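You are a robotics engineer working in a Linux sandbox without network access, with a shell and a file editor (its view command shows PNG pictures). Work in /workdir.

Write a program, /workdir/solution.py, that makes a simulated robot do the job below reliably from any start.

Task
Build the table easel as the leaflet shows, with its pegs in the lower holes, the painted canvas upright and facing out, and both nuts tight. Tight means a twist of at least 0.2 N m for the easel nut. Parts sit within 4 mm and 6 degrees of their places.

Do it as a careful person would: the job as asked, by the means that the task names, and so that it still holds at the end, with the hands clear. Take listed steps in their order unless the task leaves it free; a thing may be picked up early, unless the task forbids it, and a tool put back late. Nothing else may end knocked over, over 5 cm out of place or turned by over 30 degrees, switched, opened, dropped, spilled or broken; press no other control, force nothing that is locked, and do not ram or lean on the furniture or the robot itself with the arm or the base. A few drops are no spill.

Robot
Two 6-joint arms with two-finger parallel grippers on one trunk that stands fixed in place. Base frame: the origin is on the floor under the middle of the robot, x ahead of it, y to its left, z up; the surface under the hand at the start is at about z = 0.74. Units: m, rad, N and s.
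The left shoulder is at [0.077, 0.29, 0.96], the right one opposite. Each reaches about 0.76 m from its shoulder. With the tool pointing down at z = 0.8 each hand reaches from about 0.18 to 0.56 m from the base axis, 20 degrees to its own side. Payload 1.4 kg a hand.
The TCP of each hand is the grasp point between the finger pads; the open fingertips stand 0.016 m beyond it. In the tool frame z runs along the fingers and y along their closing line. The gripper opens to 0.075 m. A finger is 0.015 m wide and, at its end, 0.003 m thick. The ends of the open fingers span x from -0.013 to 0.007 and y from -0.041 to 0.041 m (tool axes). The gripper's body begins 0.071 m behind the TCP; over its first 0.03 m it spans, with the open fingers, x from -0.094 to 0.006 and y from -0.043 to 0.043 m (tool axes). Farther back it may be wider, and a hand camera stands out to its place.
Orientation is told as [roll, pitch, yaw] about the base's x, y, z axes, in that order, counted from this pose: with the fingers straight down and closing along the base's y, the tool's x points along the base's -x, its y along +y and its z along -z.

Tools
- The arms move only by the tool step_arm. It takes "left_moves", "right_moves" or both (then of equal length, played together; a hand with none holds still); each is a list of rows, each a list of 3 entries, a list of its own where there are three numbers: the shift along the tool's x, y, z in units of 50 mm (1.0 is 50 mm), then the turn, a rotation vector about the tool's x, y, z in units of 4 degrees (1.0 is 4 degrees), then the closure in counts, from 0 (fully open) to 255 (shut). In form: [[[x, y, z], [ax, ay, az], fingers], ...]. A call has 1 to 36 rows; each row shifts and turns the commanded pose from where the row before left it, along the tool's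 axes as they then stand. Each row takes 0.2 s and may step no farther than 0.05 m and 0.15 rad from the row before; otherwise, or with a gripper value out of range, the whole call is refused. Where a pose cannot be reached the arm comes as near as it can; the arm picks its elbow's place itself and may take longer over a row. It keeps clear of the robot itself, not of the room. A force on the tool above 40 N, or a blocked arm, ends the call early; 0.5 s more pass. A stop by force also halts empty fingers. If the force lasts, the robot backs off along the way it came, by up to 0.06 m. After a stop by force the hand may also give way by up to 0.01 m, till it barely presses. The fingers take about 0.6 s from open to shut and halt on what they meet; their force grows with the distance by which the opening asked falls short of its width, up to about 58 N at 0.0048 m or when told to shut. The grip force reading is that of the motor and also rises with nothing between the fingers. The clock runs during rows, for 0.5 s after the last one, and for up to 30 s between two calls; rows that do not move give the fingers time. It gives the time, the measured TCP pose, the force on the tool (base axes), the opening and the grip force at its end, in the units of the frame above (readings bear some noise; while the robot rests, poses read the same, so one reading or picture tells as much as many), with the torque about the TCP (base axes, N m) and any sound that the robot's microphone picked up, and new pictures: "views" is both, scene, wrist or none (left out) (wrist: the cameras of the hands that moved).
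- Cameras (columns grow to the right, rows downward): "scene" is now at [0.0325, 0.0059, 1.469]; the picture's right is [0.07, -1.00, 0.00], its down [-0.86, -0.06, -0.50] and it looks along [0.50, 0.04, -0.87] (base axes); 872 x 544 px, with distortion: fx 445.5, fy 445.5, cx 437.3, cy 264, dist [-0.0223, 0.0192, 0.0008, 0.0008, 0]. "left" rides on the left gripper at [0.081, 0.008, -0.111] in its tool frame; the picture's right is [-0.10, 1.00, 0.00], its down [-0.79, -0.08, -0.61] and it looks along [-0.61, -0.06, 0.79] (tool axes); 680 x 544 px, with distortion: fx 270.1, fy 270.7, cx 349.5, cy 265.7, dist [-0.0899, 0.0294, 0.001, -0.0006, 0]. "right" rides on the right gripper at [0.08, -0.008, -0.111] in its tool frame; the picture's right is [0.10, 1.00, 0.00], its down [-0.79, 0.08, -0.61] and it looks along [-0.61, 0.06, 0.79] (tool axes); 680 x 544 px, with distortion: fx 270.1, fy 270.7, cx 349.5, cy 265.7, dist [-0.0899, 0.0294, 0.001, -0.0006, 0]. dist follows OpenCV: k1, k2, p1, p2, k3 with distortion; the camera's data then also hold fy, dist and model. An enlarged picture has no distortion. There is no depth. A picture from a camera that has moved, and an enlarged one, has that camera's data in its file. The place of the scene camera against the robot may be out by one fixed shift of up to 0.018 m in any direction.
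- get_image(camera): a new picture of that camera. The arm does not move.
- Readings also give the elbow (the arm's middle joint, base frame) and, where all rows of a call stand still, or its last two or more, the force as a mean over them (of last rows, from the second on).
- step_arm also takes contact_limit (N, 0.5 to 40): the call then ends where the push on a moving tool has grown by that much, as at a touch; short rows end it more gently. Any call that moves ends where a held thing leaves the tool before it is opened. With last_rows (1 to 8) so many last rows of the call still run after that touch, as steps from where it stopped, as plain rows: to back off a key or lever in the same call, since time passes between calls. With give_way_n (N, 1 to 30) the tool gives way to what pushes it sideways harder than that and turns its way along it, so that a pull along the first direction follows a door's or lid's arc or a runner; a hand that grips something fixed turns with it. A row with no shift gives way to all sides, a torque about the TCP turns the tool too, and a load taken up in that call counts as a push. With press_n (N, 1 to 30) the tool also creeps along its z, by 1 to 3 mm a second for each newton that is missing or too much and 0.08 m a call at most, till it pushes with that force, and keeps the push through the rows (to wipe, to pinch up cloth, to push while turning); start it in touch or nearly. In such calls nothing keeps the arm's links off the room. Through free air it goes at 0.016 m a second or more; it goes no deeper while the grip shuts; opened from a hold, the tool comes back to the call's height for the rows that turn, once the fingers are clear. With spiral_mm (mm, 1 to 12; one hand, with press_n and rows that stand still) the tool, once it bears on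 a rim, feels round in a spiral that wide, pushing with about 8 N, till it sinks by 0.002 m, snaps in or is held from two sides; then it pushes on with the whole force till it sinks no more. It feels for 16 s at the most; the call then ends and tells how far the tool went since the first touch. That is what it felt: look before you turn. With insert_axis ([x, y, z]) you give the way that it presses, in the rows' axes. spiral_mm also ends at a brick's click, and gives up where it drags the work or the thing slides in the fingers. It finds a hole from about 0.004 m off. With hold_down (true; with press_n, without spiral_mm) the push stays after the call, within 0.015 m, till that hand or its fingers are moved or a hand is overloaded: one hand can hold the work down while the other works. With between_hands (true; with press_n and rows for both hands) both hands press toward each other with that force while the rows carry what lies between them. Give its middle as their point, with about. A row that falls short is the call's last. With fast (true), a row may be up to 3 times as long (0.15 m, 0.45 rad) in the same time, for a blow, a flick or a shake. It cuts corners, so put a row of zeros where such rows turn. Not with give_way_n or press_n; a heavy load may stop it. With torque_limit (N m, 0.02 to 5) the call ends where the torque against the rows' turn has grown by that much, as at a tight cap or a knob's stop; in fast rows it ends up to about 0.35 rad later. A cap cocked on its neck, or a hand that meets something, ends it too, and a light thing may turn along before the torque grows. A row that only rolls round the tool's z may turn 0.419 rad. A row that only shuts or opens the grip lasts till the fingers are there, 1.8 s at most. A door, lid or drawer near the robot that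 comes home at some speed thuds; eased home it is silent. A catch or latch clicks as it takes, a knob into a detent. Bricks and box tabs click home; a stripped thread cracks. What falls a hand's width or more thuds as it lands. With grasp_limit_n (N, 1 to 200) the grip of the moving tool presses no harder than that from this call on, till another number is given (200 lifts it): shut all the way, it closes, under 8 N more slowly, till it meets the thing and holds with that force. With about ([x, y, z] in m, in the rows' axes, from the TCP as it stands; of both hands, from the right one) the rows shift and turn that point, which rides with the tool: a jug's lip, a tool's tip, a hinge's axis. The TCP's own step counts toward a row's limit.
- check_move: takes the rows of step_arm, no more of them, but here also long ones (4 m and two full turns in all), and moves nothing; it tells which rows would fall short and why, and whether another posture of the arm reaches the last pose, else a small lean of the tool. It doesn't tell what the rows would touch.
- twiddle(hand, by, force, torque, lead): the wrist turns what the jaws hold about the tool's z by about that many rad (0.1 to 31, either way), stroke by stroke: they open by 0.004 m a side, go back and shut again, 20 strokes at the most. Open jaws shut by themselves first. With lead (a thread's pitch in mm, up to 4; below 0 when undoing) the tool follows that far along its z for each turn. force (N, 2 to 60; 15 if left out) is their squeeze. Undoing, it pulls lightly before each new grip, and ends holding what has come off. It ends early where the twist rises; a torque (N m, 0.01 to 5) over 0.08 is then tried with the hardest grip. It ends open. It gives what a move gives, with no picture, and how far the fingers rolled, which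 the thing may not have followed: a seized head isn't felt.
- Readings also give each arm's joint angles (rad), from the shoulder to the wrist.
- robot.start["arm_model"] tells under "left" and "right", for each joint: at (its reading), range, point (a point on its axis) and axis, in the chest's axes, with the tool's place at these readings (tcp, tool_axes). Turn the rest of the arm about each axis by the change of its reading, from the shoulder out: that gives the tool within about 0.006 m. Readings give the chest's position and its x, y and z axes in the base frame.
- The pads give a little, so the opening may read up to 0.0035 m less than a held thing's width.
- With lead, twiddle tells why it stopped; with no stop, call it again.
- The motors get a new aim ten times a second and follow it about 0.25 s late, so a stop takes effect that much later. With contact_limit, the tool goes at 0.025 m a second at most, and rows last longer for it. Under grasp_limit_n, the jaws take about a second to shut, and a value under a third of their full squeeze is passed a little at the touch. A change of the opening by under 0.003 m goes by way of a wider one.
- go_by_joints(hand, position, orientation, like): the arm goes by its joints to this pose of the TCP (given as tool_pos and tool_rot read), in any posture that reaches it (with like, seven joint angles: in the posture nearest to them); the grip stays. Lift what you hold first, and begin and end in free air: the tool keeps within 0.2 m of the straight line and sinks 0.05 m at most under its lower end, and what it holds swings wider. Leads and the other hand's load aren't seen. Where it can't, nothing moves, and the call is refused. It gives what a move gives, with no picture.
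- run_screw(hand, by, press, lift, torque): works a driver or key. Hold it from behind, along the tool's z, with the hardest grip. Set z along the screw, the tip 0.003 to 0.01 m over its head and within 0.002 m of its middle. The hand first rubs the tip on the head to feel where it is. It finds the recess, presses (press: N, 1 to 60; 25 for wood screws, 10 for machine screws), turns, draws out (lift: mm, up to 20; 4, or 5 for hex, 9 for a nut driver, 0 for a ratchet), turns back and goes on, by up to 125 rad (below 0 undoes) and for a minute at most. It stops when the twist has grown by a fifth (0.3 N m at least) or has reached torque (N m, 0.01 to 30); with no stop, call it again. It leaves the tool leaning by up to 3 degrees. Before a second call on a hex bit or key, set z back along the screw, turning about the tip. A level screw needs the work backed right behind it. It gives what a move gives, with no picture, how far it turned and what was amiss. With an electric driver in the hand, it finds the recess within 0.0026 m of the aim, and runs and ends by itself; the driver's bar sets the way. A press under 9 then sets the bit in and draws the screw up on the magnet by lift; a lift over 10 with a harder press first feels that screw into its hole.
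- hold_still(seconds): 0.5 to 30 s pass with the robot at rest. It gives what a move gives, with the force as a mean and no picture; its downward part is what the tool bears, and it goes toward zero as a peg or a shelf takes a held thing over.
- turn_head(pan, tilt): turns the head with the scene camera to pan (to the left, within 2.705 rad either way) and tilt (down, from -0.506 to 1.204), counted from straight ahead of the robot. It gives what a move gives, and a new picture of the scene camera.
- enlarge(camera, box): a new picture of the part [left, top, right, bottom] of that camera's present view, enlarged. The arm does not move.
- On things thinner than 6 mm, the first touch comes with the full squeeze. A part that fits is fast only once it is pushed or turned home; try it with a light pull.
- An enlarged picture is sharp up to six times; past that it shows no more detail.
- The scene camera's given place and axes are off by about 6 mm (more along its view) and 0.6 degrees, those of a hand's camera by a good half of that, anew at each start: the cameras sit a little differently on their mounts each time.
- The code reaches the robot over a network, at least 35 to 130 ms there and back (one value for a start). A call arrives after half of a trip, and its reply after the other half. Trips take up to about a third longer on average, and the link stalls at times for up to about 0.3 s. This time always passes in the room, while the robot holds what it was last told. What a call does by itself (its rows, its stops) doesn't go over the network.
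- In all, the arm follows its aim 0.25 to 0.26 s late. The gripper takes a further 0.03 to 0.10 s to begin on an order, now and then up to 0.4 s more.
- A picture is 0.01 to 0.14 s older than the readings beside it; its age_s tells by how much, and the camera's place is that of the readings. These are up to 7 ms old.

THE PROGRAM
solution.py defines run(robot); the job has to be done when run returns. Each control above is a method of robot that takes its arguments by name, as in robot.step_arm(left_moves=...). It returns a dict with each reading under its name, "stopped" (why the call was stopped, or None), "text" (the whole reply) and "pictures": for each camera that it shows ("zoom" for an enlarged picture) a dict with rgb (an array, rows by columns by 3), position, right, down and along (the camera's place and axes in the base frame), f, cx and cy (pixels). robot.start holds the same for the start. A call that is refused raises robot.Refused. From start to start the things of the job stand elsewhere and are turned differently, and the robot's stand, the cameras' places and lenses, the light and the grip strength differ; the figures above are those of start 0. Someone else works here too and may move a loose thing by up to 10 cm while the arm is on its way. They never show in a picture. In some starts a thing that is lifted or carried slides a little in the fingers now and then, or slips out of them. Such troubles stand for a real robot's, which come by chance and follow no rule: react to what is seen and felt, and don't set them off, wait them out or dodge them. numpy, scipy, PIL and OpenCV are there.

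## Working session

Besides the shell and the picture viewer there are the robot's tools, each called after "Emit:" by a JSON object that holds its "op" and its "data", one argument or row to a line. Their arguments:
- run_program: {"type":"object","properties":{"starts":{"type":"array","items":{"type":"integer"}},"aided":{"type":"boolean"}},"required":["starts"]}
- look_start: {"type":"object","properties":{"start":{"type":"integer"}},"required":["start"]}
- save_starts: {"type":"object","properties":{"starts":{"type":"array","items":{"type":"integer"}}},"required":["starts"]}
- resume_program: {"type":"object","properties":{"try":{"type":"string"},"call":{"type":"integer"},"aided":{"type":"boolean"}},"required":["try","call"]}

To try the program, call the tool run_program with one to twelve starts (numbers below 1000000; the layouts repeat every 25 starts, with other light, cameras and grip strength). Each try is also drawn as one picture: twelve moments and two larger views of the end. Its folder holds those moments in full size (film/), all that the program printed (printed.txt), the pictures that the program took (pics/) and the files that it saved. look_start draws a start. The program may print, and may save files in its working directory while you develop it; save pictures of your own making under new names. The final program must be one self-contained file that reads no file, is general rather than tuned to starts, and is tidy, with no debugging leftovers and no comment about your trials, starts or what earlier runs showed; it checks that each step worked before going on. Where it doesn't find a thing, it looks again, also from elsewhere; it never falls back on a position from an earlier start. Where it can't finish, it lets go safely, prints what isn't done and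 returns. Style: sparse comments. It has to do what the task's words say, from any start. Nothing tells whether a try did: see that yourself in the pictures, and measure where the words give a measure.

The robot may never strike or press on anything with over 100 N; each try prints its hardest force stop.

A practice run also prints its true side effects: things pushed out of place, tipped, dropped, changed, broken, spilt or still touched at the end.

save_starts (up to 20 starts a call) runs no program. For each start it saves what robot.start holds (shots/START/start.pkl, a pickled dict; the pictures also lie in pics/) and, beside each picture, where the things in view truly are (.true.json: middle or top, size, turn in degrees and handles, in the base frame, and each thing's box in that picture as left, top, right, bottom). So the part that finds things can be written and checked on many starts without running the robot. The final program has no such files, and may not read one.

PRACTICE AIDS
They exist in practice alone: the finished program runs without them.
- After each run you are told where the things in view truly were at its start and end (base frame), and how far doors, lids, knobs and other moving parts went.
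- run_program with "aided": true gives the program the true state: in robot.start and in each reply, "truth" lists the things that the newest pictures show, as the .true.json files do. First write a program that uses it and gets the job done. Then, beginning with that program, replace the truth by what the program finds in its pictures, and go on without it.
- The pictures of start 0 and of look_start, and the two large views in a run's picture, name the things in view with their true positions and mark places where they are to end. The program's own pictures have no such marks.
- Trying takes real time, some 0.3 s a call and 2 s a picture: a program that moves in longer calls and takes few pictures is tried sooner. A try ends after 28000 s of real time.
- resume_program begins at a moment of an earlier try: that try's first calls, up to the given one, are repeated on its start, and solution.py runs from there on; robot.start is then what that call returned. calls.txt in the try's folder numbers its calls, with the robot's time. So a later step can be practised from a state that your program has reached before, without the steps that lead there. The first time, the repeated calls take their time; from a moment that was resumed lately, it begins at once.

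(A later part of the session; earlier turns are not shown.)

```bash
cd /workdir/dev; cat vision.py; cat harness.py; cat dg.sh
```

```text
from geom import *


def camera_pose(picture):
    u, _, v = np.linalg.svd(np.array([picture['right'], picture['down'], picture['along']]).T)
    return pose(u @ v, picture['position'])


OPPONENT = np.array([[1 / 3, 1 / 3, 1 / 3], [2.2, -2.2, 0], [0.6, 0.6, -1.2]], np.float32)


class View:
    """A picture without distortion, taken from a frame."""

    def __init__(self, picture, frame):
        rgb = np.ascontiguousarray(picture['rgb'])
        self.frame, self.f = frame, float(picture['f'])
        self.c = np.array([picture['cx'], picture['cy']], float)
        self.size = np.array(rgb.shape[1::-1])
        if picture.get('dist') is not None:
            K = np.array([[self.f, 0, self.c[0]], [0, picture.get('fy', self.f), self.c[1]], [0, 0, 1]])
            new = K.copy()
            new[1, 1] = self.f
            maps = cv2.initUndistortRectifyMap(K, np.array(picture['dist'], float), None, new, tuple(self.size), cv2.CV_32FC1)
            rgb = cv2.remap(rgb, *maps, cv2.INTER_CUBIC, borderMode=cv2.BORDER_REPLICATE)
        self.rgb = rgb
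        self.light = rgb.astype(np.float32) + 14

    @property
    def T(self):
        return self.frame.world

    @property
    def eye(self):
        return self.T[:3, 3]

    def project(self, X):
        x = apply(inv(self.T), X)
        return x[..., :2] / np.maximum(x[..., 2:], 1e-4) * self.f + self.c, x[..., 2]

    def ray(self, u):
        u = (np.asarray(u, float) - self.c) / self.f
        return np.concatenate([u, np.ones(u.shape[:-1] + (1,))], -1) @ self.T[:3, :3].T

    def on_level(self, u, z):
        d = self.ray(u)
        return self.eye + d * ((z - self.eye[2]) / d[..., 2:])

    def inside(self, u, margin=0):
        return ((u > margin) & (u < self.size - 1 - margin)).all(-1)


class Outlook(View):
    """The view that a lens would have of a point from a frame, without the picture."""

    def __init__(self, lens, frame, at, zoom):
        x = apply(inv(frame.world), at)
        self.frame, self.f, self.size = frame, lens['f'] * zoom, lens['size']
        u = np.clip(x[:2] / max(x[2], 1e-3) * lens['f'] + self.size / 2, self.size / zoom / 2, self.size - self.size / zoom / 2)
        self.c = self.size / 2 - (u - self.size / 2) * zoom


def stitch(tiles):
    """One picture from enlarged parts of the same view."""
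    f = np.mean([t['f'] for t in tiles])
    boxes = np.array([[(np.array(k) - (t['cx'], t['cy'])) * f / t['f'] for k in ((0, 0), t['rgb'].shape[1::-1])] for t in tiles])
    low = boxes[:, 0].min(0)
    size = tuple(int(k) - 1 for k in boxes[:, 1].max(0) - low)
    total = np.zeros(size[::-1] + (4,), np.float32)
    for t, box in zip(tiles, boxes):
        h, w = t['rgb'].shape[:2]
        fade = np.outer(*[np.clip(np.minimum(np.arange(n), np.arange(n)[::-1]) / 20, 1e-3, 1) for n in (h, w)])
        layer = (np.dstack([t['rgb'], np.ones((h, w))]) * fade[..., None]).astype(np.float32)
        total += cv2.warpAffine(layer, np.c_[np.eye(2) * f / t['f'], box[0] - low], size)
    rgb = cv2.merge([cv2.divide(total[..., k], total[..., 3] + 1e-6, dtype=cv2.CV_8U) for k in range(3)])
    return dict(tiles[0], rgb=rgb, f=f, cx=-low[0], cy=-low[1])


def rarity(normals):
    """Weights, 1 on average, that favour the edges whose direction few others share."""
    w = (((normals @ normals.T) ** 8).mean(1) + 0.04) ** -0.7
    return (w / w.mean()).astype(np.float32)


class Trace:
    """The edge points that a view shows of some solids, given as (pose, shape), in the frame W that they move with."""

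    def __init__(self, view, W, solids, others=(), spacing=7.):
        self.view = view
        screens = [(inv(T), shape, 0.) for T, shape in solids] + [(inv(T), shape, shape.halo) for T, shape in others]
        found = []
        for k, (T, shape) in enumerate(solids):
            P, D, label = shape.edges(apply(inv(T), view.eye))
            X = apply(T, P)
            u, z = view.project(X)
            step = np.minimum(np.r_[0, np.linalg.norm(np.diff(u, axis=0), axis=1)], spacing)
            step[1:][label[1:] != label[:-1]] = spacing / 2
            rounded = (label >= 1000) | np.r_[False, (np.diff(D, axis=0) != 0).any(1)]
            cell = np.floor(np.cumsum(step * np.where(rounded, 1.8, 1)) / spacing)
            keep = (z > 0.02) & view.inside(u, 4) & np.r_[True, cell[1:] != cell[:-1]]
            found.append(np.c_[X, D @ T[:3, :3].T, label + 2000 * k][keep])
        found = np.vstack(found)
        for back, shape, halo in screens:
            if len(found):
                found = found[~shape.hides(apply(back, found[:, :3]), apply(back, view.eye), halo)]
        self.P, self.D, self.label = apply(inv(W), found[:, :3]), found[:, 3:6] @ W[:3, :3], found[:, 6]
        self.place(W)

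    def __len__(self):
        return len(self.P)

    def place(self, W):
        self.W, self.X = W, apply(W, self.P)
        self.u, self.z = self.view.project(self.X)
        t = self.view.project(self.X + self.D @ W[:3, :3].T * 1e-4)[0] - self.u
        self.t = t / np.maximum(np.linalg.norm(t, axis=1, keepdims=True), 1e-9)
        self.n = self.t[:, ::-1] * (1, -1)

    def profiles(self, reach):
        """Edge strength at whole pixels from -reach to reach across each edge point."""
        k = np.arange(-reach - 3, reach + 4, dtype=np.float32)
        base = self.u[:, None] + self.n[:, None] * k[:, None]
        total = 0
        for along in (-2., 0., 2.):
            at = (base + along * self.t[:, None]).astype(np.float32)
            total = total + cv2.remap(self.view.light, at, None, cv2.INTER_LINEAR, borderMode=cv2.BORDER_REPLICATE)
        slope = (total[:, 4:-2] - total[:, 2:-4]) * 0.3 + (total[:, 5:-1] - total[:, 1:-5]) * 0.2
        slope = (slope / total.mean(1, keepdims=True)) @ OPPONENT.T
        same = (self.label[1:] == self.label[:-1]) & (np.abs((self.t[1:] * self.t[:-1]).sum(1)) > 0.97)
        same &= np.linalg.norm(np.diff(self.u, axis=0), axis=1) < 16
        mean, count = slope.copy(), np.ones(len(slope), np.float32)
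        share = same.astype(np.float32) * 0.5
        mean[1:] += slope[:-1] * share[:, None, None]
        mean[:-1] += slope[1:] * share[:, None, None]
        count[1:] += share
        count[:-1] += share
        return np.linalg.norm(mean, axis=2) / count[:, None]

    def seek(self, reach):
        """The strongest three edges near each point: their offsets and their weights."""
        S = self.profiles(reach + 1)
        a, b, c = S[:, :-2], S[:, 1:-1], S[:, 2:]
        peak = np.where((b >= a) & (b > c), b, 0)
        order = np.argsort(-peak, axis=1)[:, :3]
        where = np.arange(-reach, reach + 1) + 0.5 * (a - c) / np.minimum(a - 2 * b + c, -1e-6)
        strength = np.take_along_axis(peak, order, 1)
        self.found = np.take_along_axis(where, order, 1) + (self.n * self.u).sum(1)[:, None]
        self.weight = strength ** 2 / (strength ** 2 + 0.045 ** 2) * (0.35 + 0.65 * strength / (strength[:, :1] + 1e-6))
        self.weight[strength < 0.012] = 0
        self.normal = self.n

    def misses(self, sigma):
        """Offset to the matched edge and the match's weight, for each point."""
        r = self.found - (self.normal * self.u).sum(1)[:, None]
        w = self.weight / (1 + (r / sigma) ** 2) ** 2
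        best = np.argmax(w, 1)[:, None]
        return np.take_along_axis(r, best, 1)[:, 0], np.take_along_axis(w, best, 1)[:, 0]

    def rates(self, n):
        """Pixels that each point moves along n for a nudge of the frame."""
        g = np.c_[n * self.view.f, -(n * (self.u - self.view.c)).sum(1)] / self.z[:, None]
        g = g @ self.view.T[:3, :3].T @ self.W[:3, :3]
        return np.c_[g, np.cross(self.P, g)]


class Fit:
    """Moves a frame, expected at prior with covariance cov, till the edges of its solids lie on edges in the view."""

    def __init__(self, view, prior, cov, solids, others=(), reaches=(10, 6, 4, 3), start=None):
        info, W = np.linalg.inv(cov), prior if start is None else start
        self.prior, self.cov, self.seen = prior, cov, np.zeros((6, 6))
        self.count = self.total = self.quality = 0
        for reach in reaches:
            t = self.trace = Trace(view, W, [(W @ T, shape) for T, shape in solids], others)
            if len(t) < 6:
                break
            t.seek(reach)
            for sigma in (reach * 0.6, reach * 0.45, reach * 0.4):
                r, w = t.misses(sigma)
                J = t.rates(t.normal)
                w = w / (sigma * 0.7) ** 2 / max(1., len(t) / 60.) ** 0.5
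                self.seen = J.T @ (J * w[:, None])
                W = W @ nudge(np.linalg.solve(self.seen + info, J.T @ (w * r) - info @ offset(prior, W)))
                t.place(W)
        else:
            self.count, self.total = len(t), np.minimum(t.misses(1.8)[1] * 2.2, 1) @ rarity(t.n)
            self.quality = self.total / self.count
        self.W = W
        self.cost = offset(prior, W) @ info @ offset(prior, W)
        self.merit = self.total * (0.5 + self.quality) - 0.5 * self.cost


def edge_maps(tones, blur, turns=8):
    """Saturated edge strength for each direction of the normal, widened by blur."""
    gx = cv2.Sobel(tones, cv2.CV_32F, 1, 0, scale=0.125)
    gy = cv2.Sobel(tones, cv2.CV_32F, 0, 1, scale=0.125)
    xx, xy, yy = (gx * gx).sum(2), (gx * gy).sum(2), (gy * gy).sum(2)
    maps = []
    for a in np.arange(turns) * np.pi / turns:
        c, s = np.float32(math.cos(a)), np.float32(math.sin(a))
        along = c * c * xx + 2 * c * s * xy + s * s * yy
        e = np.maximum(along - 2.5 * (xx + yy - along), 0)
        e = e / (e + 0.05 ** 2)
        maps.append(cv2.GaussianBlur(cv2.dilate(e, np.ones((blur, blur), np.uint8)), (0, 0), blur / 3))
    return np.array(maps)


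def slide(trace, reach, turns, keep):
    """The likeliest places in the picture for a trace's points, after a shift and a turn."""
    view = trace.view
    pick = np.unique(np.linspace(0, len(trace) - 1, 260).astype(int))
    u, n = trace.u[pick], trace.n[pick]
    k = 1 if reach < 16 else 2 if reach < 45 else 3 if reach < 90 else 4
    R = int(reach / k) + 1
    low = np.maximum(u.min(0) - reach - 40, 0).astype(int)
    w, h = (np.minimum(u.max(0) + reach + 40, view.size).astype(int) - low) // k
    small = cv2.resize(view.light[low[1]:low[1] + h * k, low[0]:low[0] + w * k], (w, h), interpolation=cv2.INTER_AREA)
    maps = edge_maps(cv2.transform(np.log(small), OPPONENT), 3)
    maps = np.pad([m - 0.7 * cv2.blur(m, (21, 21)) for m in maps], ((0, 0), (R, R), (R, R)))
    middle, share, found = u.mean(0), rarity(n), []
    for turn in turns:
        bins = np.round((np.arctan2(n[:, 1], n[:, 0]) + turn) / np.pi * 8).astype(int) % 8
        at = np.round(((u - middle) @ rz(turn)[:2, :2].T + middle - low + 0.5) / k - 0.5).astype(int)
        score = np.zeros((2 * R + 1, 2 * R + 1), np.float32)
        for (x, y), j, weight in zip(at, bins, share):
            if 0 <= x < w and 0 <= y < h:
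                score += weight * maps[j, y:y + 2 * R + 1, x:x + 2 * R + 1]
        found += [(score[y, x], np.array([x - R, y - R]) * k, turn) for y, x in peaks(score, 5, keep)]
    best = []
    for _, d, turn in sorted(found, key=lambda c: -c[0]):
        if len(best) < keep and all(np.linalg.norm(d - o[0]) > 4 * k or abs(turn - o[1]) > 0.12 for o in best):
            best.append((d, turn))
    return [(trace.u - middle) @ rz(turn)[:2, :2].T + middle + d for d, turn in best]


def peaks(score, width, keep):
    at = np.argwhere(score == cv2.dilate(score, np.ones((width, width), np.uint8)))
    return at[np.argsort(-score[tuple(at.T)])[:keep]]


def carry(trace, target, prior, cov):
    """The pose that brings a trace's points near the target pixels."""
    info, W = np.linalg.inv(cov), prior
    for _ in range(4):
        trace.place(W)
        J = np.vstack([trace.rates(np.tile(n, (len(trace), 1))) for n in np.eye(2)])
        w = 4 / len(trace)
        W = W @ nudge(np.linalg.solve(w * J.T @ J + info, w * J.T @ (target - trace.u).T.ravel() - info @ offset(prior, W)))
    return W


def search(view, prior, cov, solids, others=(), keep=3):
    """Like Fit, but from as far off as cov allows: tries the likeliest shifts and turns and keeps the best."""
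    trace = Trace(view, prior, [(prior @ T, shape) for T, shape in solids], others, 8.)
    if len(trace) < 6:
        return Fit(view, prior, cov, solids, others, (3,))
    Jx, Jy = [trace.rates(np.tile(n, (len(trace), 1))) for n in np.eye(2)]
    doubt = math.sqrt(max(((J @ cov) * J).sum(1).mean() for J in (Jx, Jy)))
    if doubt < 2.2:
        return Fit(view, prior, cov, solids, others, (6, 4, 3))
    arm = trace.u - trace.u.mean(0)
    spin = (arm[:, :1] * Jy - arm[:, 1:] * Jx).sum(0) / (arm ** 2).sum()
    turn, step = min(0.45, 2.2 * math.sqrt(spin @ cov @ spin)), max(0.03, 4 / np.abs(arm).max())
    turns = np.arange(-int(turn / step + 0.5), int(turn / step + 0.5) + 1) * step
    starts = [carry(trace, target, prior, cov) for target in slide(trace, min(160, 3 * doubt), turns, keep)]
    return max((Fit(view, prior, cov, solids, others, (10, 7, 4, 3), W) for W in starts + [prior]), key=lambda f: f.merit)
import resource,pickle,glob,os,time,traceback,json
from job import *
import util
np.set_printoptions(precision=4,suppress=True,linewidth=190)
T0=time.time();LIMIT=[3600]
def fmt(w):
    if isinstance(w,np.ndarray) and w.shape==(6,): return '[%.1f %.1f %.1f|%.1f %.1f %.1f]'%(*(w[:3]*1e3),*np.degrees(w[3:]))
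    if isinstance(w,(float,np.floating)): return '%.4g'%w
    return str(w)
class Dev(Job):
    def __init__(s,robot):
        s.n=0;s.t=0;s.pic=0;s.last=None;s.tr=[];super().__init__(robot)
    def note(s,*w,f='log.txt'):
        open(f,'a').write('%d %.0fs '%(s.n,s.t)+' '.join(map(fmt,w))+'\n')
        if f=='log.txt':s.note(*w,f='all.txt')
    def report(s,t):pass
    def call(s,control,**k):
        if time.time()-T0>LIMIT[0]:s.note('REAL TIME UP');raise KeyboardInterrupt
        r=super().call(control,**k);s.n+=1;s.t=r.get('time_s',s.t)
        if r.get('stopped'):s.note('STOPPED',control,r['stopped'])
        if 'left_tool_pos' in r:
            s.reply={k:v for k,v in r.items() if k!='pictures'}
            extra=[l for l in r['text'].split('\n') if any(w in l.lower() for w in('sound','click','thud','crack','heard'))]
            if extra:s.note('SOUND',extra)
            open('replies.txt','a').write(f'--- {s.n} {control}\n'+r['text']+'\n')
        return r
    def trace(s,view,group,fit):
        if s.last is not view:s.pic+=1;s.tr=[];s.last=view
        s.tr.append(fit.trace);r=group[0]
        if fit.count:s.note('  pic',s.pic,'+'.join(t.kind for t in group[:2])+('..' if len(group)>2 else ''),'OK' if fit.good else 'BAD','n%d q%.2f c%.1f'%(fit.count,fit.quality,fit.cost),offset(fit.prior,fit.W),f='all.txt')
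        os.makedirs('ov',exist_ok=True);im=util.overlay(view,s.tr)
        cv2.imwrite('ov/%03d.jpg'%s.pic,im[:,:,::-1],[1,85])
    def __getstate__(s):
        return {k:v for k,v in s.__dict__.items() if k not in('robot','last','tr')}|dict(last=None,tr=[])
    def mark(s,name):
        s.note('MARK',name,time.strftime('%H:%M:%S'),'cpu %.0f rss %d'%(time.process_time(),resource.getrusage(0).ru_maxrss/1024));c=s.__class__;s.__class__=Dev;pickle.dump(s,open('ck_%d.pkl'%s.n,'wb'));s.__class__=c
        open('/workdir/runs/marks.txt','a').write(json.dumps([os.getcwd(),s.n,s.t,name,s.arms[0].read.tolist(),s.arms[1].read.tolist()])+'\n')
        if name==s.stop:raise KeyboardInterrupt
def refresh(j):
    for o,n in zip(j.slots,easel_slots()):
        o.__class__=n.__class__;o.__dict__.update({k:v for k,v in n.__dict__.items() if k not in('part','on')})
    for a in j.arms:a.angles=getattr(a,'angles',None) or j.reply[a.name+'_joint angles']
    for t in j.things:t.shape=SHAPES[t.kind]
    j.failures=collections.Counter();j.tried=None;j.moves=collections.Counter();j.deadline=3000
    j.shown=getattr(j,'shown',set());j.chance=getattr(j,'chance',None) or np.random.default_rng(0)
    j.board_home=getattr(j,'board_home',j.boards[1].world.copy())
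    if isinstance(j.threaded,tuple):j.threaded=j.threaded[1]
def start(robot,cls=Dev,stop=None):
    if robot.start.get('time_s',1)==0: j=cls(robot)
    else:
        q=np.r_[read_joints(robot.start,'left'),read_joints(robot.start,'right')];st=os.getcwd().split('_start')[-1].split('_')[0]
        M=[m for m in map(json.loads,open('/workdir/runs/marks.txt')) if m[0].split('_start')[-1].split('_')[0]==st and os.path.exists(f'{m[0]}/ck_{m[1]}.pkl')]
        d,n=min(M[::-1],key=lambda m:np.abs(np.r_[m[4],m[5]]-q).max()+1e-4*abs(m[2]-robot.start.get('time_s',m[2])))[:2]
        j=pickle.load(open(f'{d}/ck_{n}.pkl','rb'));j.__class__=cls;j.robot=robot;refresh(j);j.note('RESUMED',d,n)
    j.stop=stop;t0=time.time()
    try:j.build();j.note('ASTRAY',j.astray())
    except KeyboardInterrupt:pass
    except Exception:
        j.note(traceback.format_exc());print(traceback.format_exc()[-200:]);j.stop=None;j.mark('failed')
        try:j.give_up();j.note('GAVE UP')
        except KeyboardInterrupt:pass
    print('end',j.n,'%.0f s sim, %.0f s real'%(j.t,time.time()-t0))
    return j
#!/bin/bash
# usage: dg.sh run starts...
r=$1;shift
for s in "$@"; do echo "== $s"; grep "TROUBLE\|STOPPED\|MARK done\|MARK seated\| drag \| aside \|ASTRAY\|GAVE\|meeting\|REAL\|dropped\| lost " /workdir/runs/${r}_start$s/log.txt | sed 's/ [0-9:]* cpu.*//;s/MARK done /+/;s/MARK //;s/TROUBLE /!/;s/ aside \([a-z]*\) \(.\).*/ as-\1-\2/;s/ drag \([a-z]*\) \(.\).*/ DRAG-\1-\2/;s/STOPPED step_arm stopped in row [0-9]* (\([a-z]*\) hand): \(.\{25\}\).*/STOP \2/;s/meeting \(.\).*/meeting/;s/the //g' | awk '{k=$0;sub(/^[0-9]+ [0-9]+s /,"",k); if(k==p){c++}else{if(c)printf "*%d",c+1;c=0;if(k~/^[!+]/)printf "; %s:%s %s",$1,$2,k;else printf "; %s",k};p=k}END{if(c)printf "*%d",c+1;print ""}'; done
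```

```bash
cd /workdir/dev; cat plan.py
```

```text
import copy
import heapq
import itertools
from bench import *

FINGERTIP = (-0.003, 0, 0.016)
PADDING = np.r_[np.tile((0.016 - FINGER[:, 2]) * 0.035, 2), np.full(len(PALM), 0.004)]
NEVER = math.inf
PIVOT = mm(z=117)
PLATE = (SAME, Shape([(-300, 170, -431, 431, 788, 860)]))


class Grasp:
    """A tool pose T in a part's frame that has the point (mm) between the pads, depth mm along the fingers."""

    def __init__(self, point, close, down, tilt, width, cost=0., depth=16., spare=14.):
        R = np.array([np.cross(close, down), close, down]).T @ ry(math.radians(tilt))
        self.T = pose(R, np.array(point) / 1000 - R @ (FINGERTIP[0], 0, depth / 1000))
        self.width, self.open, self.cost = width / 1000, (width + spare * (width > 0)) / 1000, cost + (tilt / 60) ** 2
        self.final, self.skew, self.slant = self, 0., 0.

    def aslant(self, axis, degrees):
        """This grasp leant about a bar's length, the lower fingertip as high as before; good for a short carry."""
        other = copy.copy(self)
        other.final, other.slant = other, abs(math.radians(degrees))
        tip = shift(*apply(self.T, FINGERTIP))
        other.T = shift(z=0.3 * self.width * other.slant) @ tip @ pose(rot(math.radians(degrees) * axis)) @ inv(tip) @ self.T
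        other.cost = self.cost + 5 * other.slant
        return other

    def askew(self, degrees):
        """This grasp leant about the canvas's top edge: a pinch that lines the canvas up with the pads as it comes free."""
        other = copy.copy(self)
        other.skew = math.radians(degrees)
        other.T = PIVOT @ pose(rx(other.skew)) @ inv(PIVOT) @ self.T
        other.open, other.cost = self.open + 0.008 + 0.02 * other.skew, self.cost + (other.skew / 0.15) ** 2
        return other


def from_above(spots, close, width, low, tilts=(0, 15, 30, 40, 50, 60)):
    return [Grasp((x, y, low + 7 * abs(math.sin(math.radians(a)))), c * close, -EZ, a, width, cost)
            for x, y, cost in spots for c in (1, -1) for a in sorted({s * a for a in tilts for s in (1, -1)})]


def both_sides(spots, y=0.):
    return list(dict.fromkeys((s * x, y, cost) for x, cost in spots for s in (1, -1)))


GRASPS = {
    'rail': from_above(both_sides([(0, 0), (28, 0.2), (88, 0.8)]), EY, 30, 4),
    'foot': from_above([(0, 30, 0), (0, -30, 0.8), (0, -52, 1.2), (0, 96, 0.6)], EX, 32, 4),
    'ledge': from_above(both_sides([(0, 0), (30, 0.2), (55, 0.4), (68, 0.5), (79, 0.6), (89, 0.8)], -9), EY, 46, 2.5, (0, 15, 30, 40, 46, 50.5, 53)),
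    'head': from_above(both_sides([(0, 0), (25, 0.2), (50, 0.5), (74, 0.9)], -8), EY, 44, 4.5),
    'nut': [g for a in np.arange(0, 3.1, np.pi / 12) for g in from_above([(0, 0, 0)], rz(a) @ EY, 25.7, 3.5, (0, 12, 24, 36, 44, 50))],
    'upright': [Grasp((0, 0, z), c * EX, d * EY, a, 18, abs(z - 95) / 100, 7) for z in (75, 95, 120, 145) for c in (1, -1) for d in (1, -1)
                for a in range(-40, 41, 10)]
    + [Grasp((0, 0, z), c * EX, d * EY, 0, 18, 1.5, 12.5) for z in (75, 110, 145) for c in (1, -1) for d in (1, -1)],
    'peg': from_above([(0, -10, 0), (0, -13, 0.2)], EX, 13, -3.2, (0, 15, 25, 35, 42, 50)),
    'canvas': [Grasp((x, 0, 114), c * EY, -EZ, a, 14, abs(x) / 100, 8, 10) for x in (-84, -30, -15, 0, 15, 30, 84) for c in (1, -1)
               for a in range(-70, 71, 10)],
}
ASLANT = {kind: [g.aslant(axis, s * a) for g in GRASPS[kind] for a in angles for s in (1, -1)]
          for kind, axis, angles in (('rail', EX, (8, 15)), ('foot', EY, (8, 15)), ('ledge', EX, (5, 9)), ('head', EX, (7, 13)))}
TWIRLS = [Grasp((0, 0, 3.5 + 7 * abs(math.sin(math.radians(a)))), EY, -EZ, a, 25.7) for a in range(-48, 49, 6)]
PRESSES = [g for a in np.arange(0, 3.1, np.pi / 6)
           for g in from_above([(0, 60.8, 0), (0, 40, 0.1), (0, 24, 0.3), (0, 92, 0.7), (0, -45, 0.5)], rz(a) @ EY, 0, 18, (0, 15, 30, 45))]
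PINCHES = {g: [g.askew(b) for b in (7, 12, 17)] for g in GRASPS['canvas']}
HOOKS = [g.askew(b) for g in GRASPS['canvas'] for b in range(8, 51, 7)]


class Room:
    """What an arm has to keep clear of: solids and, if given, the other arm's balls."""

    def __init__(self, arm, solids, other=None):
        self.arm, self.solids, self.other = arm, list(solids), other

    def gap(self, q, opening, load=None, limit=0.04):
        """The least distance of the arm, and of the balls that it carries, from the room and from itself."""
        arm, own = self.arm, hand_balls(opening)
        own[:, 3] += PADDING
        own = own if load is None else np.vstack([own, load])
        hand = moved(arm.pose(q), own)
        links = moved(arm.base.T, link_balls(arm.side, q)) + (0, 0, 0, 0.006)
        balls = np.vstack([hand, links])
        least = ball_gap(hand, links[:12], clearance(balls, self.solids, limit))
        if hand[:, 0].min() < 0.26:
            least = clearance(np.vstack([moved(fk(arm.side, q - arm.zero.q), own), links[10:]]), [PLATE], least, 0)
        return least if self.other is None else ball_gap(balls, self.other, least + 0.008) - 0.008

    def cost(self, T, opening, load=None, least=0.0012):
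        """How awkward a tool pose is."""
        q = self.arm.solve(T, 0.035)
        if q is None:
            return NEVER
        gap = self.gap(q, opening, load, 0.004)
        if gap < least:
            return NEVER
        margin = min((q - LOW).min(), (HIGH - q).min(), (q[2] + 1.33) * 0.4)
        return 0.04 / margin + max(0, 0.003 - gap) * 300

    def way_out(self, T, opening, load=None, far=0.045, ways=None):
        """A pose that the tool can back off to in a straight line, or None."""
        for way in ways or (unit(EZ - T[:3, 2]), EZ, -T[:3, 2], unit(0.4 * EZ - T[:3, 2] * (1, 1, 0))):
            if all(self.cost(shift(*way * far * k) @ T, opening, load, least) < NEVER for k, least in ((1, 0.0035), (0.6, 0.001), (0.3, 0.001))):
                return shift(*way * far) @ T
        return None

    def route(self, start, goal, opening, load=None):
        """Joint angles that lead from start to goal with room to spare, or None."""
        ends = [(q, self.gap(q, opening, load)) for q in (start, goal)]
        for room, tries in ((0.028, 60), (0.016, 200), (0.009, 500)):
            def spare(q):
                need = min([room] + [g - max(0.001, 0.3 * g) + 140 * room ** 2 * np.abs(q - end) @ LEVER for end, g in ends])
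                return self.gap(q, opening, load, 0.07) - need

            if found := self.explore(start, goal, spare, tries):
                return found
        return None

    def explore(self, start, goal, spare, tries):
        """Grows a tree of moves from either end, first straight back and up, till the two meet."""
        def free(a, b):
            length, at = np.abs(b - a) @ LEVER, 0.
            while at < length:
                room = spare(a + (b - a) * at / length)
                if room < 0:
                    return False
                at += max(room, 0.004) + 0.004
            return True

        if free(start, goal):
            return [start, goal]
        rng = np.random.default_rng(tries)
        trees = [[(start, None)], [(goal, None)]]
        low, high = np.maximum(LOW + 0.1, (-1.7, -0.9, -1.2, -2.6, -9, -9)), np.minimum(HIGH - 0.1, (1.7, 1.2, 9, 9, 9, 9))
        for k in range(tries):
            grown, other = trees[k % 2], trees[1 - k % 2]
            near = grown[-1] if k < 16 else grown[rng.integers(len(grown))]
            T = self.arm.pose(near[0])
            if k < 16 or k % 8 < 2:
                aim = self.arm.solve(shift(*0.05 * unit(EZ - T[:3, 2] + rng.normal(0, 0.4, 3))) @ T)
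            else:
                aim = near[0] + rng.normal(0, 0.25, 6) + (0, -0.25, 0, 0, 0, 0) if k % 8 < 6 else rng.uniform(low, high)
            if aim is None:
                continue
            aim = np.clip(aim, np.minimum(low, grown[0][0]), np.maximum(high, grown[0][0]))
            near = min(grown, key=lambda n: np.abs(n[0] - aim) @ LEVER)
            aim = near[0] + (aim - near[0]) * min(1, 0.3 / (np.abs(aim - near[0]) @ LEVER + 1e-9))
            if spare(aim) < 0 or not free(near[0], aim):
                continue
            grown.append((aim, near))
            meet = min(other, key=lambda n: np.abs(n[0] - aim) @ LEVER)
            if all(spare(aim + (meet[0] - aim) * t) > 0 for t in (0.5, 0.25, 0.75)) and free(aim, meet[0]):
                halves = [[], []]
                for half, node in ((halves[k % 2], grown[-1]), (halves[1 - k % 2], meet)):
                    while node:
                        half.append(node[0])
                        node = node[1]
                return self.shortened(halves[0][::-1] + halves[1], free)
        return None

    @staticmethod
    def shortened(path, free):
        for _ in range(3):
            dense = [q for a, b in zip(path, path[1:]) for q in (a, (2 * a + b) / 3, (a + 2 * b) / 3)] + path[-1:]
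            path, k = dense[:1], 0
            while k < len(dense) - 1:
                k = next((j for j in range(len(dense) - 1, k + 1, -1) if free(dense[k], dense[j])), k + 1)
                path.append(dense[k])
            path = path[::-1]
        return path[::-1]


def carried(kind, T):
    """The balls of a part that the tool holds at T in the part's frame."""
    return moved(inv(T), SKIN[kind])


FEET = [mm(x, -60.8) for x in (60, -60)]
FLOOR = SOCKET @ mm(z=4.6)
MIDDLE = mm(0, -60.8) @ FLOOR
TILT = 0.075
HALF_TURN = pose(rz(np.pi))


class Slot:
    """A part's place T in the easel's frame, the slots that it goes on, and the shifts (mm, own axes) by which it comes there.

    The part meets them at its point key, mouth mm before it is home."""

    def __init__(self, kind, T, shifts, on=(), key=(0, 0, 0), mouth=0., span=0.1, turns=(SAME,)):
        self.kind, self.T, self.shifts, self.on, self.turns, self.part = kind, T, [mm(*s) for s in shifts], on, turns, None
        self.key, self.mouth, self.span = mm(*key) @ pose(rx(np.pi / 2 * (kind == 'peg'))), mouth / 1000, span

    def cost(self, room, easel, T, opening):
        """How awkward it is to put the part in with the tool at T in its frame."""
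        W = easel @ self.T
        far = -math.copysign(0.06, T[0, 3])
        tilted = [shift(far, 0, self.mouth + 0.004) @ pose(ry(math.copysign(TILT, far))) @ shift(-far)] * (len(self.on) == 2)
        if any(room.arm.solve(W @ s @ T, 0.035) is None for s in self.shifts + tilted + [SAME]):
            return NEVER
        room = Room(room.arm, room.solids + [(W, SHAPES[self.kind])], room.other)
        cost = room.cost(W @ T, opening)
        if cost == NEVER or room.way_out(W @ T, opening, far=0.03) is None:
            return NEVER
        room.solids.pop()
        return max([cost] + [room.cost(W @ s @ T, opening - 0.008) for s in self.shifts])

    def best_turn(self, room, easel, T, opening):
        return min(self.turns, key=lambda turn: self.cost(room, easel, turn @ T, opening))


class Thread(Slot):
    """A nut's place, which the tool has to be able to turn around."""

    def arc(self, room, W, T, opening):
        """The angles about the axis of W, from high to low, between which the tool can turn at T in that frame."""
        step = math.radians(10)
        fine = [all(room.cost(W @ mm(z=z) @ pose(rz(k * step)) @ T, opening, least=0.002) < NEVER for z in (12, 0)) for k in range(36)]
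        run, best = 0, (0, 0)
        for k, ok in enumerate(fine + fine):
            run = (run + 1) * ok
            best = max(best, (min(run, 21), k))
        return best[1] * step, (best[1] - max(0, best[0] - 1)) * step

    def cost(self, room, easel, T, opening):
        high, low = self.arc(room, easel @ self.T, T, opening)
        return 2 / (high - low) if high - low > 0.8 else NEVER

    def best_turn(self, room, easel, T, opening):
        return pose(rz(self.arc(room, easel @ self.T, T, opening)[0] - 0.1))


def easel_slots():
    """The steps of the leaflet."""
    either, rolls = (SAME, HALF_TURN), [pose(ry(a)) for a in np.radians(np.arange(-75, 46, 15))]
    rail = Slot('rail', SAME, [(0, 0, 30)], turns=either)
    feet = [Slot('foot', T, [(0, 0, 36), (0, 0, 18)], [rail], (0, 60.8, 9), 9, 0.11) for T in FEET]
    uprights = [Slot('upright', f.T @ FLOOR, [(0, 0, 48), (0, 0, 25)], [f], (0, 0, 0), 27.7, 0.1, either) for f in feet]
    pegs = [Slot('peg', u.T @ mm(0, -6, 62), [(0, -32, 0), (0, -14, 0)], [u], (0, 12, 0), 13, 0.07, rolls) for u in uprights]
    ledge = Slot('ledge', MIDDLE @ mm(z=68.5), [(0, 0, z) for z in (178, 150, 120, 90, 60, 30)], uprights, (0, 0, 0), 143.8, 0.17)
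    canvas = Slot('canvas', MIDDLE @ mm(0, -13, 82.5), [(0, -16, 24), (0, -6, 12)], [ledge], (0, 0, 0), 8, 0.2)
    head = Slot('head', MIDDLE @ mm(z=212.3), [(0, 0, 40), (0, 0, 18)], uprights, (0, 0, 0), 20.7, 0.16)
    nuts = [Thread('nut', u.T @ mm(z=226.4), [(0, 0, 26)], [u], (0, 0, 0), 6.6, 0.07) for u in uprights]
    return [rail, *feet, *uprights, *pegs, ledge, canvas, head, *nuts]


SITE = Shape([(-118, 118, -143, 68, 0, 60)])
RESTING = {'head': mm(z=2.6) @ pose(rx(-0.2)), 'peg': mm(z=6.5), 'upright': mm(z=6) @ LYING}


DRAGS = {'rail': [(88, 0, 18), (-88, 0, 18)], 'foot': [(0, -53, 18), (0, 100, 18)], 'ledge': [(87, -7, 13.8), (-87, -7, 13.8)],
         'head': [(74, -8, 13.8), (-74, -8, 13.8)], 'nut': [(0, 0, 14)]}


def fingertip(arm, at, slant):
    """The pose in which shut fingers, slanted away from the shoulder, touch a point from above."""
    swing, pitch, roll = slant
    R = rz(math.atan2(at[1] - 0.3 * arm.side, at[0] - 0.06) + swing) @ ry(-pitch) @ rz(roll) @ DOWN
    tips = moved(pose(R), hand_balls(0)[:2 * len(FINGER)])
    tips = tips[:, :3] - np.outer(tips[:, 3], EZ)
    return pose(R, at - tips[tips[:, 2].argmin()])


def trailed(W, shape, spot, step):
    """A part's pose after a spot on it has been drawn a short way, its far end trailing."""
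    at = apply(W, spot)
    bar = (at - apply(W, shape.centre))[:2] * 2.3
    turn = (bar[0] * step[1] - bar[1] * step[0]) / (bar @ bar) if bar @ bar > 0.002 else 0
    return shift(*at + step) @ pose(rz(turn)) @ shift(*-at) @ W


def slid(B, x, far):
    """The poses of the canvas's board while the canvas is pulled some way, x from its middle; below 0, it is pushed."""
    step, way = far / 7, [B]
    aside = 0.25 * max(step, 0) * np.sign(x)
    for _ in range(7):
        way.append(way[-1] @ shift(aside, 0.03 - step) @ pose(rz(-(x * step + 0.088 * aside) / 0.163 ** 2)) @ shift(y=-0.03))
    return way


def cover(T, points):
    """The chart's cells under the outline of some points."""
    hull = cv2.convexHull(((apply(T, points)[:, :2] - Chart.LOW) / Chart.CELL)[:, ::-1].astype(np.int32))
    return cv2.fillConvexPoly(np.zeros(Chart.SIZE, np.uint8), hull, 1) > 0


def depth(mask):
    return cv2.distanceTransform(mask.astype(np.uint8), cv2.DIST_L2, 3) * Chart.CELL


class Planner(Bench):
    """Chooses the easel's site, grasps, and places to put things down."""

    def __init__(self, robot):
        super().__init__(robot)
        self.slots, self.site, self.failures, self.moves = easel_slots(), None, collections.Counter(), collections.Counter()
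< truncated lines 298-344 >
...und
        return found

    @staticmethod
    def lift(room, kind, W, grasp):
        """Where the tool can go with a part that it has gripped at W, or None."""
        T = W @ grasp.T
        if kind == 'canvas':
            return next((up for up in [shift(z=0.042) @ T] if room.cost(up, grasp.width) < NEVER), None)
        for way in (EZ, unit(2 * EZ - T[:3, 2] * (1, 1, 0)), unit(EZ - 2 * T[:3, 2] * (1, 1, 0))):
            if all(room.cost(shift(*way * far) @ T, grasp.width, carried(kind, grasp.T), least) < NEVER
                   for far, least in ((0.035, 0.003), (0.018, -0.002))):
                return shift(*way * 0.035) @ T
        return None

    def levels(self):
        """The heights of the table and of the boards, each with the distance of the chart's cells from its rim."""
        on_boards = [cover(b.world, b.shape.points) for b in self.boards]
        X = self.table.place(np.indices(Chart.SIZE).transpose(1, 2, 0))
        table = self.clear & ~on_boards[0] & ~on_boards[1] & (X[..., 0] > self.edge + 0.012)
        return [(TABLE, depth(table))] + [(TABLE + 0.006, depth(on)) for on in on_boards]

    def choose_site(self):
        """A place on the bare table where one arm has the easel's back and the other its front within easy reach."""
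        inside, best = self.levels()[0][1], (NEVER, None)
        soles = np.vstack([apply(T, SKIN['foot'][::4, :3]) for T in FEET] + [SKIN['rail'][::4, :3] * 0.9])
        for turn, x, y in itertools.product(range(0, 36, 5), np.arange(0.41, 0.56, 0.01), np.arange(-0.12, 0.18, 0.01)):
            site = pose(rz(math.radians(turn)), (x, y, TABLE))
            room = inside[self.table.cells(apply(site, soles))].min()
            cost = ((x - 0.435) / 0.04) ** 2 + ((y - 0.11) / 0.09) ** 2 + ((turn - 14 - 100 * y) / 9) ** 2
            cost += 0.04 / (min(room, 0.035) + 1e-4) + 100 * (room < 0.012)
            if cost < best[0]:
                best = min(best, (cost + 0.5 * len(self.blockers(site)), site), key=lambda b: b[0])
        return best[1]

    def places(self, part, outside):
        """Poses at which a part would lie flat and free, each with the room around it; outside the site, or else near it."""
        shape, chart = part.shape, self.table
        taken = cover(self.easel, SITE.points) & outside
        for thing in self.things:
            for hull in thing.shape.hulls[thing in self.boards:] if thing is not part else ():
                taken |= cover(thing.world, hull)
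        rest = RESTING.get(part.kind, SAME)
        rest = shift(*-apply(rest, shape.centre) * (1, 1, 0)) @ rest
        outline = apply(rest, SKIN[part.kind][::3, :3])
        grid = np.stack(np.meshgrid(np.arange(0.24, 0.67, 0.01), np.arange(-0.58, 0.6, 0.01), [0]), -1).reshape(-1, 3)
        grid = grid + self.chance.uniform(-0.005, 0.005, 3) * (1, 1, 0)
        apart, found = depth(~taken), []
        for z, inside in self.levels():
            spots = grid[np.minimum(inside, apart)[chart.cells(grid)] > 0.016]
            spots = spots[outside | (np.linalg.norm((spots - self.easel[:3, 3])[:, :2], axis=1) < 0.2)]
            for yaw in np.radians(np.arange(0, 360, 15) + self.chance.uniform(0, 15)) if len(spots) else ():
                at = chart.cells(spots[:, None] + outline @ rz(yaw).T)
                room = np.minimum(inside[at].min(1) + 0.004, apart[at].min(1))
                found += [(r, pose(rz(yaw), p + z * EZ) @ rest) for p, r in zip(spots, room) if r > 0.01]
        return list({(*np.round(W[:2, 3] / 0.03), round(yaw_of(W), 1)): (room, W) for room, W in sorted(found, key=lambda f: f[0])}.values())

    def stopover(self, part, starts, endings):
        """The cheapest way from a start to an ending by one or two places to put the part down: its cost and first leg; or None."""
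        places = self.places(part, True) if starts else []
        if not places:
            return None
        outside, places = len(places), places + self.places(part, False)
        banned = np.where((np.arange(len(places)) < outside) | (not self.to_come(part)), 0, NEVER).astype(np.float32)
        grasps = list(dict.fromkeys(GRASPS[part.kind] + [grasp for _, grasp in starts]))
        pairs, tools = list(itertools.product(self.arms, grasps)), np.array([grasp.T for grasp in grasps])
        link = np.array([np.concatenate([strain(a.side, inv(a.base.T) @ W @ tools) for a in self.arms]) for _, W in places], np.float32)
        heights, flat = np.array([W[2, 3] - TABLE for _, W in places]), pose(places[0][1][:3, :3])
        lowest = [(moved(flat @ grasp.T, hand_balls(grasp.open)) @ (0, 0, 1, -1) - PADDING).min() for _, grasp in pairs]
        link[heights[:, None] + lowest < 0.0012] = NEVER
        apart = np.array([gap(W, part.world) for _, W in places])
        lying = (1.2 + 0.008 / np.array([room for room, _ in places]) + apart[:, 0] + 5 * (apart < (0.025, 0.3)).all(1)).astype(np.float32)
        first, last = (np.array([costs.get(pair, NEVER) for pair in pairs], np.float32) for costs in (starts, endings))
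        own = np.array([grasp.cost + self.failures[arm, grasp] for arm, grasp in pairs], np.float32)
        later, sound = self.to_come(part), set()
        for stops in (1, 2):
            for _ in range(250):
                value, hops = last + own * 0.01, []
                for hop in range(stops):
                    useful = np.flatnonzero(value < NEVER)
                    onward = np.c_[link[:, useful] + value[useful], np.full(len(link), NEVER, np.float32)]
                    there = link + (lying + (0 if hop else banned) + onward.min(1) + 1.5 / ((onward < NEVER).sum(1, dtype=np.float32) + 0.1))[:, None]
                    hops.append((there.argmin(0), np.r_[useful, 0][onward.argmin(1)]))
                    value = there.min(0) + own
                k = (value + first).argmin()
                cost, legs = value[k] + first[k], []
                if cost == NEVER:
                    break
                for place_for, pair_for in hops[::-1]:
                    legs += [(place_for[k], k), (place_for[k], pair_for[place_for[k]])]
                    k = legs[-1][1]
                for leg in set(legs) - sound:
                    if self.holds(part.kind, places[leg[0]][1], [pairs[leg[1]]], [part], more=later if leg[0] < outside else ()):
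                        sound.add(leg)
                    else:
                        link[leg] = NEVER
                        lying[leg[0]] += 0.25
                        own[leg[1]] += 0.05
                if sound >= set(legs):
                    return cost, *pairs[legs[0][1]], places[legs[0][0]][1]
        return None

    def meeting(self, part, starts, endings):
        """The cheapest way from a start to an ending by a hand-over: its cost, the giver, both grasps and the part's pose; or None."""
        spots = np.random.default_rng(0).uniform((0.26, -0.25, 0.79, -2.4, -0.4), (0.5, 0.2, 1.0, -0.7, 0.4), (400, 5))
        poses = np.array([pose(rz(yaw) @ rx(lean), (x, y, z)) for x, y, z, yaw, lean in spots])
        around, options = self.solids([part]), []
        poses = poses[[clearance(moved(W, SKIN[part.kind]), around) > 0.03 for W in poses]]
        for (giver, first), (taker, last) in itertools.product(sorted(starts, key=starts.get)[:60], endings):
            if taker is not giver and ball_gap(moved(first.final.T, hand_balls(0.03)), moved(last.T, hand_balls(0.04)), 0.04) > 0.03:
                strains = sum(strain(a.side, inv(a.base.T) @ poses @ g.T, 0.15) for a, g in ((giver, first.final), (taker, last)))
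                cost = starts[giver, first] + first.final.cost + endings[taker, last] + self.failures[taker, last] + 1
                options += [(cost + strains[k], giver, first, last, poses[k]) for k in np.argsort(strains)[:12] if strains[k] < NEVER]
        for cost, giver, first, last, W in sorted(options, key=lambda o: o[0])[:400]:
            taker, q = self.other(giver), giver.solve(W @ first.final.T)
            if q is None or Room(giver, around).gap(q, 0.03) < 0.02:
                continue
            room = Room(taker, around + [(W, part.shape)], giver.balls(q, 0.03))
            if room.cost(W @ last.T, last.open) < NEVER and room.way_out(W @ last.T, last.open, far=0.06) is not None:
                if Room(giver, room.solids, taker.balls(taker.solve(W @ last.T), 0.03)).way_out(W @ first.final.T, 0.03) is not None:
                    return cost, giver, first, last, W
        return None

    def ease(self, canvas, W, endings):
        """The cost of getting the canvas from W into a grasp that can put it in, with a hand-over if need be."""
        starts = self.starts(canvas, W)
        return min((cost + min(endings.get((arm, grasp.final), NEVER), 5) for (arm, grasp), cost in starts.items()), default=99)

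    def draw_way(self, canvas, endings):
        """An arm, a hook on the canvas and the poses along which they slide its board for a better reach, if that is worth it; or None.

        The board has to end near its place: a long pull at one end is followed by a push at the other, which turns it further."""
        board = self.boards[1]
        strayed = np.greater(gap(self.board_home, board.world), (0.041, 0.46)).any()
        best = (NEVER if strayed else self.ease(canvas, canvas.world, endings) - 1.5, None)
        hooks = self.holds('canvas', canvas.world, list(itertools.product(self.arms, HOOKS)), [canvas]) if best[0] > 1.7 else {}
        places = {key: apply(inv(board.world) @ canvas.world @ key[1].T, FINGERTIP)[0] for key in hooks}
        built, skin = [s.part.solid for s in self.slots if s.part], SKIN[board.kind] + (0, 0, 0.006, 0)
        beside = [t.solid for t in self.loose() if t not in self.riders(board)]
        drawn = -offset(self.board_home, board.world)[1]
        strokes = [(far, 0) for far in (-0.012, -0.022, -0.032, -0.044) if drawn + far > 0.005]
        strokes += [(far, min(0, 0.0321 - drawn - far)) for far in (0.01, 0.02, 0.03, 0.046, 0.06) if not strayed]
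        for x, (far, back) in itertools.product((-0.084, 0, 0.084), strokes):
            way = slid(board.world, x, far)
            end = slid(way[-1], -x, back)[-1]
            away = gap(self.board_home, end)
            least = 0.7 + 12 * away[0] + 1.2 * (back < -0.003) + 100 * np.greater(away, (0.036, 0.42)).any()
            if least > best[0] or (back < 0 and not x) or min(clearance(moved(B, skin), built) for B in (way[-1], end)) < 0.004:
                continue
            last = way[-1] @ inv(board.world) @ canvas.world @ mm(y=-15 * np.sign(far))
            for arm, hook in sorted((k for k in hooks if abs(places[k] - x) < 0.02), key=hooks.get):
                if Room(arm, built).cost(last @ hook.T, hook.open) < NEVER:
                    cost = least - 0.7 + self.ease(canvas, end @ inv(board.world) @ canvas.world, endings)
                    best = min(best, (cost + (clearance(moved(way[-1], skin), beside) < 0.001), (arm, hook, way)), key=lambda b: b[0])
                    break
        return best[1]

    def riders(self, board):
        return [t for t in self.loose() if (np.abs(apply(inv(board.world), t.middle)) < board.shape.high)[:2].all()]

    def to_come(self, part):
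        """The parts of the easel that will stand by the time this part is wanted."""
        slot = self.slot_for(part)
        return [(self.easel @ s.T, SHAPES[s.kind]) for s in self.slots[:self.slots.index(slot)] if s.part is None]

    def slot_for(self, part):
        return next(s for s in self.slots if s.kind == part.kind and s.part is None)

    def starts(self, part, W=None, enough=999, more=()):
        """The grasps in which a part can be taken where it lies; aslant only where few others can."""
        found = {}
        for grasps in (GRASPS[part.kind], ASLANT.get(part.kind, [])):
            if len(found) < min(enough, 4):
                found |= self.holds(part.kind, part.world if W is None else W, [(a, g) for a in self.arms for g in grasps], [part], enough, more)
        return found

    def drag_way(self, part):
        """An arm, and the tool poses and part poses along which a fingertip draws a part to where it can be gripped; or None."""
        around, skin = self.solids([part]), SKIN[part.kind] + (0, 0, 0.003, 0)
        least = min(0.002, clearance(moved(part.world, skin), around) - 0.001)
        inside = depth(self.clear | (depth(~cover(part.world, part.shape.points)) < 0.012))
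        slants = np.radians(list(itertools.product((0, 15, -15, 30, -30, 45, -45), (30, 42, 52, 60, 66), (0, 50, -50, 90, -90))))
        steps = 0.02 * np.array([rz(a) @ EX for a in np.arange(12) * np.pi / 6])
        queue, done, order = [], set(), itertools.count()

        def cost(arm, W, spot, slant):
            return Room(arm, around + [(W, part.shape)]).cost(fingertip(arm, apply(W, spot) + 0.006 * EZ, slant), 0)

        for arm, spot in itertools.product(self.arms, np.array(DRAGS.get(part.kind, [])) / 1000):
            costs = np.array([cost(arm, part.world, spot, s) + 0.3 * s[1] for s in slants])
            for k in np.argsort(costs)[:5]:
                start = fingertip(arm, apply(part.world, spot) + 0.006 * EZ, slants[k])
                if costs[k] < NEVER and Room(arm, self.solids()).way_out(start, 0) is not None:
                    heapq.heappush(queue, (0.02 * costs[k], next(order), 0.02 * costs[k], arm, spot, k, [part.world]))
        while queue and len(done) < 900:
            _, _, far, arm, spot, k, way = heapq.heappop(queue)
            W, at = way[-1], apply(way[-1], spot)
            cell = (arm, *spot, *np.round(at[:2] / 0.018), round(yaw_of(W) / 0.2))
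            if cell in done or cost(arm, W, spot, slants[k]) == NEVER:
                continue
            done.add(cell)
            turned = [shift(*at) @ pose(rz(a)) @ shift(*-at) @ W for a in (0, 0.12, -0.12)]
            if len(way) > 2 and all(len(self.starts(part, T, 3)) > 2 for T in turned + way[-2:-1]):
                return arm, [fingertip(arm, apply(T, spot), slants[k]) for T in way], way
            for step in steps:
                T = trailed(trailed(W, part.shape, spot, step / 2), part.shape, spot, step / 2)
                balls = moved(T, skin)
                room = clearance(balls, around, 0.012)
                if room > least and inside[self.table.cells(balls)].min() > 0.004:
                    more = far + 0.032 - room + (0.4 * np.linalg.norm(apply(way[-2], spot) - at + step) if len(way) > 1 else 0)
                    more += 8 * max(0, (apply(W, part.shape.centre) - at) @ step)
                    ahead = math.hypot(*(at + step - (0.4, 0.1 * arm.side, 0))[:2])
                    heapq.heappush(queue, (more + 0.8 * ahead, next(order), more, arm, spot, k, way + [T]))
        return None

    def blockers(self, easel):
        return [t for t in self.loose() if t.kind != 'rail' and clearance(moved(t.world, SKIN[t.kind]) + (0, 0, 0.01, 0), [(easel, SITE)]) < 0]
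```

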